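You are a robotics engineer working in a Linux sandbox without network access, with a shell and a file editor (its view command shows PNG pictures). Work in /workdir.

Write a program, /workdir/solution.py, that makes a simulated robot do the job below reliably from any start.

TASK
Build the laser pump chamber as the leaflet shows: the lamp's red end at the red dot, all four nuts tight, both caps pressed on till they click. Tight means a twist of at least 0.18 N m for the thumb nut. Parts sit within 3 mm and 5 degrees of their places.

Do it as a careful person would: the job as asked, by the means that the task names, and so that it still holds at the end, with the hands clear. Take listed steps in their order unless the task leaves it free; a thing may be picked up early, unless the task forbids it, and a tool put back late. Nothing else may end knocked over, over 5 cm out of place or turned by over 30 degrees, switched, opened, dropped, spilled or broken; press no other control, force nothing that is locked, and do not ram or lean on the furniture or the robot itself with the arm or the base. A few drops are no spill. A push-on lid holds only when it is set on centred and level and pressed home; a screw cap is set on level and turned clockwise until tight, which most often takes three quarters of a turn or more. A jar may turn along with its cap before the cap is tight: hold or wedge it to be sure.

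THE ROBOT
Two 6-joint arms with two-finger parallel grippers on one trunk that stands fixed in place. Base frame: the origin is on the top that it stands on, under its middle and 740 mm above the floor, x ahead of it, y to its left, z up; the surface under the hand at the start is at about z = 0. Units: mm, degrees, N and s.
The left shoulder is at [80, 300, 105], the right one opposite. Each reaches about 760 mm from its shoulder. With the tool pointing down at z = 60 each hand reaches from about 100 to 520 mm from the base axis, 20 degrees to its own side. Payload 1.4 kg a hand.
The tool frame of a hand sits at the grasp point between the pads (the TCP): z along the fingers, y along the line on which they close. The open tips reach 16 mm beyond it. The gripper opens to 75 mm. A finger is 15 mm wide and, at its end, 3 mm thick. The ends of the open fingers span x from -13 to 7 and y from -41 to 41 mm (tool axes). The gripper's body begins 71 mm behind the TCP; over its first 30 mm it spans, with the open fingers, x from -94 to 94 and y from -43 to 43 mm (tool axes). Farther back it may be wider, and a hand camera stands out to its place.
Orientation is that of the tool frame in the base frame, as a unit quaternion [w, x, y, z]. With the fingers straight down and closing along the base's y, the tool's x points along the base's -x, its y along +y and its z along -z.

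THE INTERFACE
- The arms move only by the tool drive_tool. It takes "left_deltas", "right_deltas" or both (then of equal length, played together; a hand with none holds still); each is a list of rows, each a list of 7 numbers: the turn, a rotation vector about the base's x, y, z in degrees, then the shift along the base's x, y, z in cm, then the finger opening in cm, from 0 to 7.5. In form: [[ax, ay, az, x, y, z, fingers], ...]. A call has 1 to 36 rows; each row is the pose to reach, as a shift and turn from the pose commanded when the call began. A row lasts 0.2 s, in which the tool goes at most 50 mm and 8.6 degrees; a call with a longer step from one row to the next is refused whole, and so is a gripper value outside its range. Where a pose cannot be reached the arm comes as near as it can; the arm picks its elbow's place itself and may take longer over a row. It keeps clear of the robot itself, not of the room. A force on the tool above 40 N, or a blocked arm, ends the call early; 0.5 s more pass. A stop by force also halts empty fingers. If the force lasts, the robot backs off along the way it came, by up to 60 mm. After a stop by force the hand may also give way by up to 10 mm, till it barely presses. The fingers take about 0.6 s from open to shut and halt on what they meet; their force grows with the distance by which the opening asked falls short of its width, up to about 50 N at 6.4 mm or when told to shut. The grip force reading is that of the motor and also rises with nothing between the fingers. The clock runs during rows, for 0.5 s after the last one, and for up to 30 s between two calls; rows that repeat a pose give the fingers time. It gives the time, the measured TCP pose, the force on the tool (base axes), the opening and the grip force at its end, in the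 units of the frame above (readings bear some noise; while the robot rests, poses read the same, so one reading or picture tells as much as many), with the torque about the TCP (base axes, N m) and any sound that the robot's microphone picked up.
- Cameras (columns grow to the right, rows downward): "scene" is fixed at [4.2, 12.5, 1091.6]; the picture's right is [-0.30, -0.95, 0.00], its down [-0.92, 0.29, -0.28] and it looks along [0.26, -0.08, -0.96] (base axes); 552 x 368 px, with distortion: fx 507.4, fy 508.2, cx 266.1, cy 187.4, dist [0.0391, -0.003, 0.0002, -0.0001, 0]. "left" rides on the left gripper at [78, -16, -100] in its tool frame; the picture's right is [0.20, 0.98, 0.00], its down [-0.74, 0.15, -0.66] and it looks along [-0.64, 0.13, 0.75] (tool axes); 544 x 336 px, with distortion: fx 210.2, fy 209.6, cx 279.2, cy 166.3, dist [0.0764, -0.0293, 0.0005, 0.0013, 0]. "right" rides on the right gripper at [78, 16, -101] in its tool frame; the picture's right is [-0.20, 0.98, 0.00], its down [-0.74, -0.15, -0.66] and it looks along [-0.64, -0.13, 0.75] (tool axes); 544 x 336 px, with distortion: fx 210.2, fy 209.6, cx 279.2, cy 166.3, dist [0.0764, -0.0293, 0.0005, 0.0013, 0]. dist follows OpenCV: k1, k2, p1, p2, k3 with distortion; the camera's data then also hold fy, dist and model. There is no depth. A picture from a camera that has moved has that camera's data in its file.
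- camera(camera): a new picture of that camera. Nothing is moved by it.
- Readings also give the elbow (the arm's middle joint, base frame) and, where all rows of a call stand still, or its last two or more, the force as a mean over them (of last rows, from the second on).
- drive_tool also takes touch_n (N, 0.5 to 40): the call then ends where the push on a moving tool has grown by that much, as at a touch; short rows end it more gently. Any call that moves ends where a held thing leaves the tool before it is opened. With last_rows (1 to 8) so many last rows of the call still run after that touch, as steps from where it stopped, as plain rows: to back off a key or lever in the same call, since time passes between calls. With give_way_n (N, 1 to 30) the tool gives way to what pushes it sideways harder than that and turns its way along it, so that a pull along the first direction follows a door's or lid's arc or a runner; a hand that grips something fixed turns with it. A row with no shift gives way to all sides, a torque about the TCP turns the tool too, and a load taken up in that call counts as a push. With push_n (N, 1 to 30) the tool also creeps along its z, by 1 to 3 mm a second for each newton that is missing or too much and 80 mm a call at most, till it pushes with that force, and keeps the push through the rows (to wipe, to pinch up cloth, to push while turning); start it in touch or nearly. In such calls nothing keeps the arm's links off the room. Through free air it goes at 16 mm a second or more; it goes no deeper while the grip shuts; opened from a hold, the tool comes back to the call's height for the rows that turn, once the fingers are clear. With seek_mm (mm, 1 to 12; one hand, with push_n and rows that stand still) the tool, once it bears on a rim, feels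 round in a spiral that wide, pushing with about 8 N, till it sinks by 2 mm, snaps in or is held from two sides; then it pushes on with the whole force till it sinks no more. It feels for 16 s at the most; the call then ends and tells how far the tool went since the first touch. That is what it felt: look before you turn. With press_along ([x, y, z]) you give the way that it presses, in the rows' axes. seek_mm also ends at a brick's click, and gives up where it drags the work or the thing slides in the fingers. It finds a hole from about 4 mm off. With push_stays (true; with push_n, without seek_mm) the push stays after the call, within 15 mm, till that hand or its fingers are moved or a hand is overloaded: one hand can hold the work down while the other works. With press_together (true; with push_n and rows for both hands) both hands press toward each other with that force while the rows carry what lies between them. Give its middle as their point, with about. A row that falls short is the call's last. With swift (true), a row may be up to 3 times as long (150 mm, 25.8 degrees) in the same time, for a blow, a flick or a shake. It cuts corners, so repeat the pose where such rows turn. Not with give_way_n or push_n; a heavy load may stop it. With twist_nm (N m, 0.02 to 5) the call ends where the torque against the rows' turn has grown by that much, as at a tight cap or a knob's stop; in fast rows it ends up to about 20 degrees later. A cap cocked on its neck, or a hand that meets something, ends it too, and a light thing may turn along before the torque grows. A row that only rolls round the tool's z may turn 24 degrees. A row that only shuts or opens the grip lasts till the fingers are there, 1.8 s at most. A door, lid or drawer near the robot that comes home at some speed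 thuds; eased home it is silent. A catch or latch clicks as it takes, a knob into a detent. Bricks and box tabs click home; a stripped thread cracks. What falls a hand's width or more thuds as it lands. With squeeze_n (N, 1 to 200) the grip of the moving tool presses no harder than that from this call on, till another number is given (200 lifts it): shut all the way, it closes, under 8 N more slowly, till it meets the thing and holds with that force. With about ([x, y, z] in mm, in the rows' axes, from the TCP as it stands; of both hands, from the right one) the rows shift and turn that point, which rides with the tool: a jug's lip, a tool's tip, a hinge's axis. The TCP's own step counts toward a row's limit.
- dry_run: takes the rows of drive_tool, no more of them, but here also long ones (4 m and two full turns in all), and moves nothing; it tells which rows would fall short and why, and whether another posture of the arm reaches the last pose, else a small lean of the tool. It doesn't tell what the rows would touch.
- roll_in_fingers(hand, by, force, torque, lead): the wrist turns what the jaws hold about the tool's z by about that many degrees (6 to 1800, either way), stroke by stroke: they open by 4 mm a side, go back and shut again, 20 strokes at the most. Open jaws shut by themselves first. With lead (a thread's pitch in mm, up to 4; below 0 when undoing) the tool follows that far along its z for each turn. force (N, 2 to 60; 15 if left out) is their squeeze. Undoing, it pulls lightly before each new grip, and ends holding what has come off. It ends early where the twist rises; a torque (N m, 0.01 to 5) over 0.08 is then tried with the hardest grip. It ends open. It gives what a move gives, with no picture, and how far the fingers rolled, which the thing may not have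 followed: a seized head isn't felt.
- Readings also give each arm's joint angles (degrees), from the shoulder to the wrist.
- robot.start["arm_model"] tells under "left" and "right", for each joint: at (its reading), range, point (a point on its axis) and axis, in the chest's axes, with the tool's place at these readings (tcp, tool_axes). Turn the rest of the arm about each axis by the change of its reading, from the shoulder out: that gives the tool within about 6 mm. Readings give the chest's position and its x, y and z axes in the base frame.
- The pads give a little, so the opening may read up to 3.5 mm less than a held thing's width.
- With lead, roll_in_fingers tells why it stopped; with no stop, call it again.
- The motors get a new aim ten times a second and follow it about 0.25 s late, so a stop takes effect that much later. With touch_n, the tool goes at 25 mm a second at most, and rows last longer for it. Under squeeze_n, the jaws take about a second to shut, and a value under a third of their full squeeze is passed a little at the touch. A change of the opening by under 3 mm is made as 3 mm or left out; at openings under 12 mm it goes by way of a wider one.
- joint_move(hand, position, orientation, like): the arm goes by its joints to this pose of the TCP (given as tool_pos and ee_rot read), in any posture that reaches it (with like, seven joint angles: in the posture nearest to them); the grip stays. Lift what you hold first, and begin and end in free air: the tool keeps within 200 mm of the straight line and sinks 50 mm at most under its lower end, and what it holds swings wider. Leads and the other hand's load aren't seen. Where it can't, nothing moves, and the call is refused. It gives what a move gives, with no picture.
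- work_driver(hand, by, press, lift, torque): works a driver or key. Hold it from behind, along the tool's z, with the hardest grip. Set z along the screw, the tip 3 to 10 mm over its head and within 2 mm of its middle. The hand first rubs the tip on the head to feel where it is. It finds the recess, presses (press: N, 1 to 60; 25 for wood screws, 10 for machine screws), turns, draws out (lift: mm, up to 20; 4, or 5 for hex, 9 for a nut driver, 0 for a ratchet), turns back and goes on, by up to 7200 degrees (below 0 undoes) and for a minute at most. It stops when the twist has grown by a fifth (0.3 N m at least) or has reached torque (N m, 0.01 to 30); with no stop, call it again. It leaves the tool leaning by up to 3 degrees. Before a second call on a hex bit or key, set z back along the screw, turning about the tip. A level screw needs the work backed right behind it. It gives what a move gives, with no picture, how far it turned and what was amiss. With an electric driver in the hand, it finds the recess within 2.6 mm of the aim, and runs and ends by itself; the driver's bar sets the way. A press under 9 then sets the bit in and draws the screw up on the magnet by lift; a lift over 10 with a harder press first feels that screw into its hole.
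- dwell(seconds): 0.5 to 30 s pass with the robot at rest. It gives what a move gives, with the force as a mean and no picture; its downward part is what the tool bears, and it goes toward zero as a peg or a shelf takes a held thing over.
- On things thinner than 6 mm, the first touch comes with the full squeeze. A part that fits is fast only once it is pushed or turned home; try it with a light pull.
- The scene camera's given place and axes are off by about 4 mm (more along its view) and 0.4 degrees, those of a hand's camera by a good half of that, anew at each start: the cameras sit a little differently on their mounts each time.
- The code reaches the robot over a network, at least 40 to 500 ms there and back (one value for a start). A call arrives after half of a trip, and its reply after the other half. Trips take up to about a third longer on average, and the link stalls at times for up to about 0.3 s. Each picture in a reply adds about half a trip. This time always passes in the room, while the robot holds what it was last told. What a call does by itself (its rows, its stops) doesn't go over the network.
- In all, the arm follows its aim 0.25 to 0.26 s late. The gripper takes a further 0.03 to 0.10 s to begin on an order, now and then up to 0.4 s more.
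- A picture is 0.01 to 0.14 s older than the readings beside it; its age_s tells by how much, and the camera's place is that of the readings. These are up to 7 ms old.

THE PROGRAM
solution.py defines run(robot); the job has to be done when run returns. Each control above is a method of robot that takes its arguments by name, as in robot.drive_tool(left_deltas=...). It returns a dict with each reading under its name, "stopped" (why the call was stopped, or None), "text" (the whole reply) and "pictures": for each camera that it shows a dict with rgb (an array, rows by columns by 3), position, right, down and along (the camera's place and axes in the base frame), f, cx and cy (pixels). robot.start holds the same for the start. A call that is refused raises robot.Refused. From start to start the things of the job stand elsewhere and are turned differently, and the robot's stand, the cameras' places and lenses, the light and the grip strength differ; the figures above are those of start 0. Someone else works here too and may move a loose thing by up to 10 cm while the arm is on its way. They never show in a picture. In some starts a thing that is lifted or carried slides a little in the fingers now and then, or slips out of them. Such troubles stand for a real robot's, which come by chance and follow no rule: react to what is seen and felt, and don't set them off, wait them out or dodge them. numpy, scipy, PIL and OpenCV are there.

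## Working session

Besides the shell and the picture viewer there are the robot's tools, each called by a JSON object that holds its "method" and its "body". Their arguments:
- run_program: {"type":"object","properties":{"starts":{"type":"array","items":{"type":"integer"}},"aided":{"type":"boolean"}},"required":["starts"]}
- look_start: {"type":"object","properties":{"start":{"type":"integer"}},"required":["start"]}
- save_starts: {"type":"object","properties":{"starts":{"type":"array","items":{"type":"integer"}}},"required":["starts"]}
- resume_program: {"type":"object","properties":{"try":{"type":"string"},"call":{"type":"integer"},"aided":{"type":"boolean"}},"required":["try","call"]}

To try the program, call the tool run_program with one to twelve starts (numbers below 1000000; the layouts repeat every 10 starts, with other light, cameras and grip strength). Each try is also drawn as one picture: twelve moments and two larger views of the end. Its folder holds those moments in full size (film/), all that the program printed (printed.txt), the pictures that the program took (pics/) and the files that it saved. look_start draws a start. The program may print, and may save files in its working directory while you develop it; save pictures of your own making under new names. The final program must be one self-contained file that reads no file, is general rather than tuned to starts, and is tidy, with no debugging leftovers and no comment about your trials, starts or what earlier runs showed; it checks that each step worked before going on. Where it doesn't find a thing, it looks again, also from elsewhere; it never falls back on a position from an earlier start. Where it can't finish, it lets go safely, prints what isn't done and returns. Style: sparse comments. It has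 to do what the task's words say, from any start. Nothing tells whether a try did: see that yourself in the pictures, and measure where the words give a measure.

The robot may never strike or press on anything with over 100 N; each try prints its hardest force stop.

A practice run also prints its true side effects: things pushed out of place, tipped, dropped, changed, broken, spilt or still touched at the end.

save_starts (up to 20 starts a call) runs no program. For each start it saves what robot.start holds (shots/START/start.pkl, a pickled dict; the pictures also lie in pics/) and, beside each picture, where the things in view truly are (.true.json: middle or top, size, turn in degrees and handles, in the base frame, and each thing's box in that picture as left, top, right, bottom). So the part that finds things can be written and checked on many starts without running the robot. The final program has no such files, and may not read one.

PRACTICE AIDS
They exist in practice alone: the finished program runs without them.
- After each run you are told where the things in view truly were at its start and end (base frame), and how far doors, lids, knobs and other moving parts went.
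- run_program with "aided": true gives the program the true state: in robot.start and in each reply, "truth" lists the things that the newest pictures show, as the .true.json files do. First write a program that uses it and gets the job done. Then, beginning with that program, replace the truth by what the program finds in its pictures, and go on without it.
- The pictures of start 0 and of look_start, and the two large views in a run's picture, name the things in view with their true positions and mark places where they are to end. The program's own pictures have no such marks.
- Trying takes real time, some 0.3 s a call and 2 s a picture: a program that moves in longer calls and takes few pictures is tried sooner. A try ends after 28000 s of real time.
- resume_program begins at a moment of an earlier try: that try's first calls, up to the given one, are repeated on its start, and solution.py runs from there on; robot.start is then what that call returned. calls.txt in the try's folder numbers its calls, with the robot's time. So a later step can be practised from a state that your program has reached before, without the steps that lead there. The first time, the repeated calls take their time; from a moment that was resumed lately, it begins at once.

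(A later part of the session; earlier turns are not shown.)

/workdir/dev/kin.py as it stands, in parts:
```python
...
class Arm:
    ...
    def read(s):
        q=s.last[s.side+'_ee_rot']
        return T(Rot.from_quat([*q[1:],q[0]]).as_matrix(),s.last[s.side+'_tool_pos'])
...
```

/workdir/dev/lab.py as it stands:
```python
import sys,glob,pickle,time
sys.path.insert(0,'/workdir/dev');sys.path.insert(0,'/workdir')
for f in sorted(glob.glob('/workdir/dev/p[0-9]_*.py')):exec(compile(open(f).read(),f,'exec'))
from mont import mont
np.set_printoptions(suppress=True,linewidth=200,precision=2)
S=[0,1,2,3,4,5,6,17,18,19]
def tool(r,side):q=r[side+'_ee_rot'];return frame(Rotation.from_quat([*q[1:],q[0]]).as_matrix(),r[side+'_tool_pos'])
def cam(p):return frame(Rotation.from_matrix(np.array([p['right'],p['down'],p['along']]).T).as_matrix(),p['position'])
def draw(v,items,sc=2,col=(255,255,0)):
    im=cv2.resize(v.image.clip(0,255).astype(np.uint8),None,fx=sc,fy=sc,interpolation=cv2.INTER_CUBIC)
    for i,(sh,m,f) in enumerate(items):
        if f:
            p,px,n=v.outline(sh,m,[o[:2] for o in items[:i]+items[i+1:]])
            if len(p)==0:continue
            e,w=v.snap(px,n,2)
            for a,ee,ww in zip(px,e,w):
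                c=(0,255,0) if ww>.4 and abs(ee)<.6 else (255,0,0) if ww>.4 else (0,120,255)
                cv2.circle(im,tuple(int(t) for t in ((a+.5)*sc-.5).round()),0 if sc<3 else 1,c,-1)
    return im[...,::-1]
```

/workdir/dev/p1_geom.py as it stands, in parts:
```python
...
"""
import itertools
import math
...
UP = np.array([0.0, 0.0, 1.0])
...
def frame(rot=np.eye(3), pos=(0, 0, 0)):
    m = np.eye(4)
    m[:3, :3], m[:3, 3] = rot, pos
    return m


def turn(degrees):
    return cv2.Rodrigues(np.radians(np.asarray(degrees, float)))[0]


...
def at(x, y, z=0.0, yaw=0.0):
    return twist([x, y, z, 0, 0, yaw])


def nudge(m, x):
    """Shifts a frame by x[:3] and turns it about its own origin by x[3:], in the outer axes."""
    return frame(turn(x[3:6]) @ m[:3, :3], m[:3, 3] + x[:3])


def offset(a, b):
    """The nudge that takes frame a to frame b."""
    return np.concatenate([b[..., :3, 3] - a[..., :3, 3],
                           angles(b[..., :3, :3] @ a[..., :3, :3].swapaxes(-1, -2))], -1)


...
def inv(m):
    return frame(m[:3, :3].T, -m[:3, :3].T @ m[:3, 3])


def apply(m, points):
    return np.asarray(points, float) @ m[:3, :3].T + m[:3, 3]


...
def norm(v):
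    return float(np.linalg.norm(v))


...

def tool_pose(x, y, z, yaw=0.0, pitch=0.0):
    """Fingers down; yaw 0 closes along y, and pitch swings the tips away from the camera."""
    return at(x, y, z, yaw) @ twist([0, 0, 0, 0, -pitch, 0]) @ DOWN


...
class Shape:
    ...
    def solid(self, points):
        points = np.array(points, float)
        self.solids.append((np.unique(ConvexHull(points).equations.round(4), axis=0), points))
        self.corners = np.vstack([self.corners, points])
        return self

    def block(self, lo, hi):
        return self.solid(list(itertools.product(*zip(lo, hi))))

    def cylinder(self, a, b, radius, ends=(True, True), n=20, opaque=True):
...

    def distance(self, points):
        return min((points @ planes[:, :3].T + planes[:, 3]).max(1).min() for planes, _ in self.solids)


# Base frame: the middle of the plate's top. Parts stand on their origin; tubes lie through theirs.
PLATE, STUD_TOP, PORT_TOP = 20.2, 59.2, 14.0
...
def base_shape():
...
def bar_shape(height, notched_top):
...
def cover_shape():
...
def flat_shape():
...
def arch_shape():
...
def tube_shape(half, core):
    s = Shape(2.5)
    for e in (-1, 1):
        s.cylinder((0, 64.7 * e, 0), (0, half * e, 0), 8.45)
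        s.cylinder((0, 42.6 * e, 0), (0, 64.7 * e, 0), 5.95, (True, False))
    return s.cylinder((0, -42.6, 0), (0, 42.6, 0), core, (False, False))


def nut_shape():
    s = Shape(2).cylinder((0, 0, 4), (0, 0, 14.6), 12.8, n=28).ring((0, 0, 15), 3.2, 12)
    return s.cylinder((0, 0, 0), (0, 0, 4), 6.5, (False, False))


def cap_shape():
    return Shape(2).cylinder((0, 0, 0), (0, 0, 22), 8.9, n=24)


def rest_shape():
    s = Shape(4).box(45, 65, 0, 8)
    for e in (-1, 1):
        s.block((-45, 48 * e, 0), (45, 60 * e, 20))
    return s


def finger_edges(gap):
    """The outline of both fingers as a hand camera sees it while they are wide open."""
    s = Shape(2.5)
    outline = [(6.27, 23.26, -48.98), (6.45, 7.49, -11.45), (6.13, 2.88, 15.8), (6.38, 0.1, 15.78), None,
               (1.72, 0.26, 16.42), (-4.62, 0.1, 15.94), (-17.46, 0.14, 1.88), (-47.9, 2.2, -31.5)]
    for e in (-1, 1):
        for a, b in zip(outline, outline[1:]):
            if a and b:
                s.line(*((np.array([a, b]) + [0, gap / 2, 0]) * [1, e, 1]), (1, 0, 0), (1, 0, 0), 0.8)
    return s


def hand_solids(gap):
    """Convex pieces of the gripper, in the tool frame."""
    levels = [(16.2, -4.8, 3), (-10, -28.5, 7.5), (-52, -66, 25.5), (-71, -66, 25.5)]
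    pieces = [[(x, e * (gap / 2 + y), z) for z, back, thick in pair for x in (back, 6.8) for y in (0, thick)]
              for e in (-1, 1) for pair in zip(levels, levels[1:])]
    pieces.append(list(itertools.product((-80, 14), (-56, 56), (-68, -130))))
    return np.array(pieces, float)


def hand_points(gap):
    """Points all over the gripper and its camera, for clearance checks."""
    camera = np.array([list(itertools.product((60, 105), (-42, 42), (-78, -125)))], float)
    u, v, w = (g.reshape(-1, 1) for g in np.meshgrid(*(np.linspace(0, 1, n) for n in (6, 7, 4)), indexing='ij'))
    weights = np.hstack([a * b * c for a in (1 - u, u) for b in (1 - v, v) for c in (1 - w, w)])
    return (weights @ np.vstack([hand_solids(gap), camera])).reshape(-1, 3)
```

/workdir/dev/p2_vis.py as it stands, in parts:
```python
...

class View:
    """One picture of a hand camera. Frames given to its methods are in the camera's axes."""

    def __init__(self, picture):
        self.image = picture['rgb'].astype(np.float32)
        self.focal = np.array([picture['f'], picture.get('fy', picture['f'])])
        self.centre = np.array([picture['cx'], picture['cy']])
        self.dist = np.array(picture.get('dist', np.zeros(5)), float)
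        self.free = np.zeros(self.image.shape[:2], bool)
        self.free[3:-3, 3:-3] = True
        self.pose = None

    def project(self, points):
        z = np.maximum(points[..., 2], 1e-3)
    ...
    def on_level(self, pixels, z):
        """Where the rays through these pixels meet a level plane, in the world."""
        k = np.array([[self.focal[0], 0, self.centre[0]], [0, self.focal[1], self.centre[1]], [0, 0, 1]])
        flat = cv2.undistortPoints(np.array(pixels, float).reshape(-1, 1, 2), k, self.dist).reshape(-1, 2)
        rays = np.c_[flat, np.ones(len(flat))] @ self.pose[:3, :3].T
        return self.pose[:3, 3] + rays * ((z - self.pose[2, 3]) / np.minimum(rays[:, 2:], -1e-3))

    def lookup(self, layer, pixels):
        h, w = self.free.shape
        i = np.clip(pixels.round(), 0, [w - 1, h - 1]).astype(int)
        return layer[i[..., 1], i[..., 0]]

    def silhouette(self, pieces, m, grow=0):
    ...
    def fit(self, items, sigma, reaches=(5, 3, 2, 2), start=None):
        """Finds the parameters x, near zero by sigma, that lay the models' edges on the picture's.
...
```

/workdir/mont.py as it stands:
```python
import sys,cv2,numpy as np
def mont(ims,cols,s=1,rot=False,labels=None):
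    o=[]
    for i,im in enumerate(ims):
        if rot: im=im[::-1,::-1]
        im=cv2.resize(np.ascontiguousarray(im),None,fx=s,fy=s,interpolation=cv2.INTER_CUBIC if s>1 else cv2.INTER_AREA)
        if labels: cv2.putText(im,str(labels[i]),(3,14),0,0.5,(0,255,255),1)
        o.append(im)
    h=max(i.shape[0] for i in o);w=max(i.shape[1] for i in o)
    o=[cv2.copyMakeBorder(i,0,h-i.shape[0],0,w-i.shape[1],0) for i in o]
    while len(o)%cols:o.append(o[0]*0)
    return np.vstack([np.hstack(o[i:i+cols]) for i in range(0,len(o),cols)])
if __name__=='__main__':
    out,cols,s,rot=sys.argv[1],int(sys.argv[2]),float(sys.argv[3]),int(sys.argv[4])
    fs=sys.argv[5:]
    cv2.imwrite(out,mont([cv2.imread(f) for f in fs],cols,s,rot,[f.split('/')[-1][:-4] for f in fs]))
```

```bash
cd /workdir && python3 - <<'E'
s=open('/workdir/dev/p1_geom.py').read()
s=s.replace('''    def block(self, lo, hi):
        return self.solid(list(itertools.product(*zip(lo, hi))))
''','''    def block(self, lo, hi):
        return self.solid(corners(lo, hi))
''')
s=s.replace('''def tool_pose(''','''def corners(lo, hi):
    return np.array(list(itertools.product(*zip(lo, hi))), float)


def tool_pose(''')
a=s.index('    def distance(self, points)');b=s.index('# Base frame')
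s=s[:a].rstrip()+'\n\n\n'+s[b:]
a=s.index('def rest_shape');b=s.index('def finger_edges')
s=s[:a]+s[b:]
s=s.replace("pieces.append(list(itertools.product((-80, 14), (-56, 56), (-68, -130))))","pieces.append(corners((-80, -56, -68), (14, 56, -130)))")
a=s.index('def hand_points')
s=s[:a]+'''def cloud(pieces, spacing):
    """Points all over the faces of six-sided pieces, each given by its corners."""
    points = []
    for piece in np.reshape(pieces, (-1, 2, 2, 2, 3)):
        counts = [2 + int(np.linalg.norm(np.diff(piece, axis=i), axis=-1).max() / spacing) for i in range(3)]
        u, v, w = (g.reshape(-1, 1) for g in np.meshgrid(*(np.linspace(0, 1, n) for n in counts)))
        weights = np.hstack([a * b * c for a in (1 - u, u) for b in (1 - v, v) for c in (1 - w, w)])
        points.append(weights[(weights == 0).any(1)] @ piece.reshape(8, 3))
    return np.vstack(points)


@functools.lru_cache(None)
def hand_points(gap):
    body = [corners((-94, -56, -70), (14, 56, -75)), corners((14, -42, -76), (104, 42, -82))]
    return np.vstack([cloud(hand_solids(gap)[:-1], 6), cloud(body, 7)])


# ---------------------------------------------------------------- parts

class Kind:
    """What is known of a sort of part.

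    patches: boxes inside it, each of one colour. grips: where the fingertips go, the hand's yaw
    and the width. axis: the one that it is round about. entry: how far over its seat it hangs free.
    """

    def __init__(self, name, shape, patches, grips, entry, axis=None, two_way=True, squeeze=45):
        self.name, self.shape, self.grips, self.entry = name, shape, grips, entry
        self.axis, self.squeeze = axis, squeeze
        self.patches = [(colour, corners(lo, hi)) for colour, lo, hi in patches]
        self.spins = [at(0, 0, 0, a) for a in range(0, 360, 15 if axis == 2 else 180 if two_way else 360)]
        self.points = cloud([corners(shape.corners.min(0), shape.corners.max(0))], 8)

    def align(self, pose, like):
        """Of all the frames that describe this pose, the one nearest to another."""
        poses = [pose @ spin for spin in self.spins]
        if self.axis is not None:
            i, j = (self.axis + 1) % 3, (self.axis + 2) % 3
            for k, m in enumerate(poses):
                r = m[:3, :3].T @ like[:3, :3]
                spin = math.degrees(math.atan2(r[j, i] - r[i, j], r[i, i] + r[j, j]))
                poses[k] = m @ frame(turn(spin * np.eye(3)[self.axis]))
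        return min(poses, key=lambda m: norm(offset(m, like)[3:]))


SADDLE = Kind('saddle', bar_shape(24, True), [('white', (-45, -8, 20), (45, 8, 24))],
              [((x, 0, 7), 0, 18) for x in (0, -20, 20)], STUD_TOP)
CLAMP = Kind('clamp', bar_shape(18, False), [('black', (-45, -8, 3), (45, 8, 17))],
             [((39, 0, 4), 0, 18), ((37, 0, 4), 0, 18)], STUD_TOP - 24)
FLAT = Kind('flat reflector', flat_shape(), [('gold', (-26, -43, 2), (26, 43, 10))],
            [((0, y, 3.5), 90, 54) for y in (0, 8, 16, -8, -16)], 24)
ARCH = Kind('arched reflector', arch_shape(), [('gold', (-26, -43, 20), (26, 43, 28))],
            [((0, y, 14), 90, 54) for y in (0, 8, -8)], 21)
ROD = Kind('laser rod', tube_shape(76, 3.3),
           [('pink', (-3, -41, 0), (3, 41, 0))] + [('gold', (-7, 66 * e, -2), (7, 75 * e, 2)) for e in (-1, 1)],
           [((0, y, -5), 90, 10) for y in (0, 10, -10)], 8, axis=1, squeeze=20)
LAMP = Kind('lamp', tube_shape(86, 5),
            [('red', (-7, -85, -2), (7, -66, 2)), ('grey', (-5, -64, -1), (5, -44, 1)), ('grey', (-5, 44, -1), (5, 64, 1))],
            [((0, y, -5), 90, 10) for y in (0, 10, -10)], 8, axis=1, two_way=False, squeeze=20)
COVER = Kind('cover', cover_shape(), [('green', (-47, -65, 2), (47, 65, 8))],
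             [((0, 0, 11), 0, 44), ((0, 0, 11), 90, 14)], STUD_TOP - 42)
NUT = Kind('thumb nut', nut_shape(), [('gold', (-10, -10, 6), (10, 10, 14))], [((0, 0, 3), 0, 26)], STUD_TOP - 50, axis=2)
CAPS = {colour: Kind(colour + ' cap', cap_shape(), [(colour, (-7, -7, 2), (7, 7, 21))], [((0, 0, 6), 0, 18)],
                     PORT_TOP, axis=2) for colour in ('blue', 'orange')}
BASE = base_shape()
'''
s=s.replace("import itertools","import functools\nimport itertools")
open('/workdir/dev/p1_geom.py','w').write(s)

s=open('/workdir/dev/p2_vis.py').read()
s=s.replace('''        self.pose = None

''','''        self.pose = self.colours = None

    def classify(self, grey):
        """Sorts the pixels by colour, given how a grey as bright as the table looks."""
        f = np.log(cv2.GaussianBlur(self.image, (0, 0), 0.8) + 4) - grey
        light, a, b = f.mean(2), f[..., 0] - f[..., 1], f[..., 2] - f[..., 1]
        plain = np.hypot(a, b) < 0.13
        self.colours = {
            'white': plain & (light > 0.55), 'grey': plain & (a > -0.07) & (light > -0.2),
            'black': (light < -0.42) & (a > -0.1) & (a < 0.15) & (b > -0.15),
            'gold': (a > -0.05) & (a < 0.2 - 0.25 * b) & (b < -0.42), 'orange': (a > 0.2 - 0.25 * b) & (b < -0.45),
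            'red': (a > 0.55) & (b > -0.4), 'pink': (a > 0.12) & (b > 0.08),
            'blue': (a < -0.3) & (b > 0.42), 'green': (a < -0.32) & (b < -0.14)}

    def blobs(self, colour, z):
        _, _, stats, middles = cv2.connectedComponentsWithStats((self.colours[colour] & self.free).astype(np.uint8))
        middles = middles[1:][stats[1:, 4] > 50]
        return self.on_level(middles, z) if len(middles) else []

    def from_above(self, layer, z):
        """A layer of the picture laid onto the table's grid at height z; 0.4 where nothing is seen."""
        points = apply(inv(self.pose), GRID + z * UP)
        pixels = self.project(points).astype(np.float32)
        pixels[(points[..., 2] < 30) | (np.linalg.norm(points, axis=2) > 430)] = -9
        return cv2.remap(np.where(self.free, layer, 0.4).astype(np.float32), pixels, None, cv2.INTER_LINEAR,
                         borderValue=0.4)

    def search(self, kind, lie, count):
        """The likeliest places for a part that lies on the table like the frame lie."""
        boxes = [apply(lie, box) for _, box in kind.patches]
        maps = [np.minimum(*(self.from_above(self.colours[colour], z) for z in (box[:, 2].min(), box[:, 2].max())))
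                for (colour, _), box in zip(kind.patches, boxes)]
        if (maps[0] > 0.7).sum() < 6:
            return []
        half = int(np.linalg.norm(np.vstack(boxes)[:, :2], axis=1).max() / CELL) + 5
        upright = abs(lie[2, 2]) > 0.9
        yaws = np.arange(0, 360 / (len(kind.spins) if upright else 1), 15 if half < 14 else 6)
        scores = np.zeros((len(yaws),) + GRID.shape[:2], np.float32)
        for score, yaw in zip(scores, yaws):
            for layer, box in zip(maps, boxes):
                inner = np.zeros((2 * half + 1,) * 2, np.uint8)
                hull = cv2.convexHull((8 * (apply(at(0, 0, 0, yaw), box)[:, 1::-1] / CELL + half)).astype(np.int32))
                cv2.fillConvexPoly(inner, hull, 1, shift=3)
                band = cv2.dilate(inner, None, iterations=3) - cv2.dilate(inner, None)
                score += cv2.filter2D(layer, -1, inner / inner.sum() - band / band.sum()) / len(maps)
        found, best = [], scores.max(0)
        while len(found) < count and best.max() > 0.35:
            i, j = np.unravel_index(best.argmax(), best.shape)
            found.append(at(*GRID[i, j], yaws[scores[:, i, j].argmax()]) @ lie)
            best[np.linalg.norm(GRID - GRID[i, j], axis=2) < 18] = 0
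        return found

    def filling(self, kind, m):
        """The share of the part's patches that is in view, and the share of that in the right colour."""
        seen, right = [], []
        for colour, box in kind.patches:
            points = apply(m, cloud([box], 4))
            pixels = self.project(points)
            free = self.lookup(self.free, pixels) & (points[:, 2] > 15)
            seen.append(free.mean())
            right.append((self.lookup(self.colours[colour], pixels) & free).mean())
        return float(np.mean(seen)), sum(right) / max(sum(seen), 1e-6)

''')
s=s.replace('''class View:''','''CELL = 2.5
GRID = np.dstack(list(np.mgrid[110:600:CELL, -500:460:CELL]) + [np.zeros((196, 384))])


class View:''')
open('/workdir/dev/p2_vis.py','w').write(s)
E
cat > /tmp/t9.py <<'E'
exec(open('/workdir/dev/lab.py').read())
V=pickle.load(open('/tmp/views.pkl','rb'));cal=pickle.load(open('/tmp/cal2.pkl','rb'))
K={'tube saddle':SADDLE,'tube clamp':CLAMP,'flat reflector':FLAT,'arched reflector':ARCH,'laser rod':ROD,'arc lamp':LAMP,'chamber cover':COVER,'thumb nut':NUT,'blue port cap':CAPS['blue'],'orange port cap':CAPS['orange']}
R=[];t0=time.time()
for key in list(cal)[int(sys.argv[1])::2]:
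    VV=[]
    for s,side,rgb,pose,free,T,Bw,k in V:
        if (s,side)==key:
            v=View(dict(k,rgb=rgb));v.pose=pose;v.free=free.copy();v.T=T;VV.append(v)
    M=cal[key][0];hand=VV[0].silhouette(hand_solids(75)[:4],inv(M))
    h=np.log(np.median(np.vstack([v.image[hand] for v in VV]),0)+1)
    t=np.log(np.median(np.vstack([v.image[v.free&v.silhouette([corners((150,-420,0),(510,370,0))],inv(v.pose))] for v in VV]),0)+4)
    grey=h-h.mean()+t.mean();d=t-grey;print(key,d-d[1])
    for vi,v in enumerate(VV):
        v.classify(grey);v.free&=~v.silhouette([p for _,p in BASE.solids],inv(v.pose)@Bw,2)
        for n,kind in K.items():
            for c in v.search(kind,at(0,0,20 if kind.axis==1 else 0),6 if kind is NUT else 3):
                f=lambda x:[(kind.shape,inv(v.pose)@nudge(c,x),True)]
                x,sh=v.fit(f,[5,5,1.5,.4,.4,6],(6,4,3,2))
                p=nudge(c,x);seen,fill=v.filling(kind,inv(v.pose)@p)
                e=min([offset(m,kind.align(p,m)) for nn,m in v.T if nn==n]+[np.full(6,99.)],key=lambda e:norm(e[:2]))
                R.append((key,vi,n,sh,seen,fill,norm(e[:2]),abs(e[5]),norm(p[:3,3]-v.pose[:3,3]),p[:3,3],x))
print(time.time()-t0);pickle.dump(R,open(f'/tmp/det{sys.argv[1]}.pkl','wb'))
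E
export OMP_NUM_THREADS=1; (python3 /tmp/t9.py 0 > /tmp/o0 2>&1 &  python3 /tmp/t9.py 1 >/tmp/o1 2>&1; wait); cat /tmp/o0 /tmp/o1
cat > /tmp/t10.py <<'E'
import pickle,numpy as np
np.set_printoptions(suppress=True,linewidth=200,precision=2)
R=sum([pickle.load(open(f'/tmp/det{i}.pkl','rb')) for i in (0,1)],[])
for n in sorted({r[2] for r in R}):
    a=np.array([r[3:9] for r in R if r[2]==n]);ok=(a[:,3]<8)&(a[:,4]<8);q=a[:,0]*a[:,1]*a[:,2]
    print(n,ok.sum(),(~ok).sum(),'share',np.percentile(a[ok,0],[10,50]),'fill',np.percentile(a[ok,2],[10,50]),'q',np.percentile(q[ok],[10,50,90]),'err',np.percentile(a[ok,3],[50,90]),np.percentile(a[ok,4],[50,90]))
    bad=sorted([r for r in R if r[2]==n and not(r[6]<8 and r[7]<8)],key=lambda r:-r[3]*r[4]*r[5])[:3]
    for r in bad:print('     ',r[0],r[1],np.array(r[3:9]),r[9].round())
E
python3 /tmp/t10.py
```

```text
(0, 'right') [-0.15  0.   -0.08]
(1, 'right') [-0.16  0.   -0.1 ]
(2, 'right') [-0.14  0.   -0.12]
(3, 'right') [-0.15  0.   -0.09]
(4, 'right') [-0.15  0.   -0.1 ]
(5, 'right') [-0.16  0.   -0.1 ]
(6, 'right') [-0.16  0.   -0.11]
(17, 'right') [-0.16  0.   -0.12]
(18, 'right') [-0.15  0.   -0.11]
(19, 'right') [-0.17  0.   -0.09]
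131.50124073028564
(0, 'left') [-0.1   0.   -0.11]
(1, 'left') [-0.1  0.  -0.1]
(2, 'left') [-0.09  0.   -0.12]
(3, 'left') [-0.09  0.   -0.12]
(4, 'left') [-0.11  0.   -0.1 ]
(5, 'left') [-0.13  0.   -0.1 ]
(6, 'left') [-0.12  0.   -0.11]
(17, 'left') [-0.12  0.   -0.13]
(18, 'left') [-0.11  0.   -0.12]
(19, 'left') [-0.1   0.   -0.08]
155.76884818077087
arc lamp 30 132 share [0.36 0.52] fill [0.72 0.8 ] q [0.27 0.38 0.59] err [2.89 5.51] [0.57 2.75]
      (17, 'left') 1 [  0.52   0.68   0.81  50.5  179.13 292.87] [328. 287.  21.]
      (19, 'left') 1 [  0.46   0.7    0.88  51.72 174.27 297.96] [350. 283.  21.]
      (0, 'left') 1 [  0.51   0.71   0.72  53.22   0.97 290.55] [337. 273.  20.]
arched reflector 59 396 share [0.55 0.7 ] fill [0.98 0.99] q [0.48 0.66 0.8 ] err [2.82 5.47] [0.57 0.95]
      (1, 'right') 3 [  0.55   0.93   0.94 140.01  99.   328.48] [425. 130.  -7.]
      (17, 'left') 2 [  0.5    1.     0.95 140.01  99.   363.98] [403. 181.  -5.]
      (5, 'right') 8 [  0.52   0.95   0.94 124.05  10.08 317.45] [426. 141.  -8.]
blue port cap 122 2 share [0.64 0.74] fill [0.76 0.86] q [0.48 0.59 0.68] err [2.64 5.32] [0. 0.]
      (3, 'left') 11 [  0.62   1.     0.82   9.21   0.   344.22] [415. 119.  -1.]
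      (5, 'left') 11 [  0.58   1.     0.83  13.94   0.   384.55] [446.  80.  -1.]
chamber cover 57 66 share [0.75 0.8 ] fill [0.7  0.75] q [0.39 0.56 0.62] err [1.35 2.46] [0.2  0.77]
      (18, 'right') 1 [  0.44   0.97   0.68  12.31   3.28 392.65] [ 459. -269.    1.]
      (3, 'right') 0 [  0.47   0.96   0.63  15.4    0.42 261.88] [ 448. -292.    0.]
      (3, 'right') 10 [  0.42   1.     0.64  14.76   0.22 243.65] [ 448. -293.    1.]
flat reflector 144 301 share [0.56 0.73] fill [0.99 1.  ] q [0.37 0.62 0.8 ] err [2.58 5.73] [0.37 1.39]
      (19, 'left') 2 [  0.73   0.99   0.93  10.33   0.14 393.4 ] [451. 199.   2.]
      (17, 'left') 4 [  0.8    0.75   1.    18.18   0.44 325.21] [404. 189.   1.]
      (5, 'right') 5 [  0.91   0.65   0.99   8.5    0.33 398.42] [428. 147.   1.]
laser rod 62 114 share [0.49 0.65] fill [0.68 0.87] q [0.26 0.39 0.59] err [2.76 5.38] [0.45 3.28]
      (18, 'left') 3 [  0.83   1.     0.78   8.81   0.36 316.72] [347. 274.  19.]
      (18, 'left') 8 [  0.83   1.     0.75   9.17   0.33 342.1 ] [348. 273.  19.]
      (18, 'right') 6 [  0.79   1.     0.63  10.21   0.59 380.04] [348. 274.  19.]
orange port cap 125 11 share [0.72 0.8 ] fill [0.81 0.88] q [0.59 0.68 0.76] err [2.83 6.61] [0. 0.]
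      (18, 'left') 6 [  0.86   1.     0.89   8.01   0.   275.36] [450. 114.  -2.]
      (3, 'left') 11 [  0.69   1.     0.87  10.55   0.   371.14] [477. 130.  -1.]
      (5, 'left') 0 [  0.67   1.     0.88   8.95   0.   355.08] [497.  64.  -1.]
thumb nut 497 632 share [0.61 0.71] fill [0.92 0.95] q [0.48 0.65 0.73] err [2.16 4.56] [0. 0.]
      (4, 'right') 11 [  0.75   1.     0.93   8.32   0.   395.04] [ 487. -101.    0.]
      (4, 'right') 11 [  0.73   1.     0.94   9.38   0.   420.66] [484. -55.   0.]
      (19, 'left') 11 [  0.72   0.98   0.95   9.39   0.   397.7 ] [446.  57.   0.]
tube clamp 89 125 share [0.54 0.73] fill [0.91 0.97] q [0.39 0.61 0.78] err [1.81 3.35] [0.31 0.93]
      (18, 'right') 2 [  0.52   0.94   0.94  14.06   0.1  396.34] [ 347. -353.   -1.]
      (4, 'right') 1 [  0.5    1.     0.82  21.27   0.15 338.45] [ 371. -296.   -0.]
      (2, 'right') 1 [  0.46   1.     0.88  18.77   0.51 380.6 ] [ 444. -231.   -1.]
tube saddle 53 613 share [0.86 0.91] fill [0.7  0.78] q [0.53 0.67 0.82] err [1.55 3.93] [0.37 1.21]
      (4, 'right') 1 [  0.67   1.     0.78  13.14   0.41 329.96] [ 364. -216.    0.]
      (6, 'right') 1 [  0.59   0.89   0.82  11.87   0.25 255.77] [ 199. -207.   -0.]
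      (4, 'right') 6 [  0.43   1.     0.98 140.01  99.   395.51] [545. 128.   0.]
```

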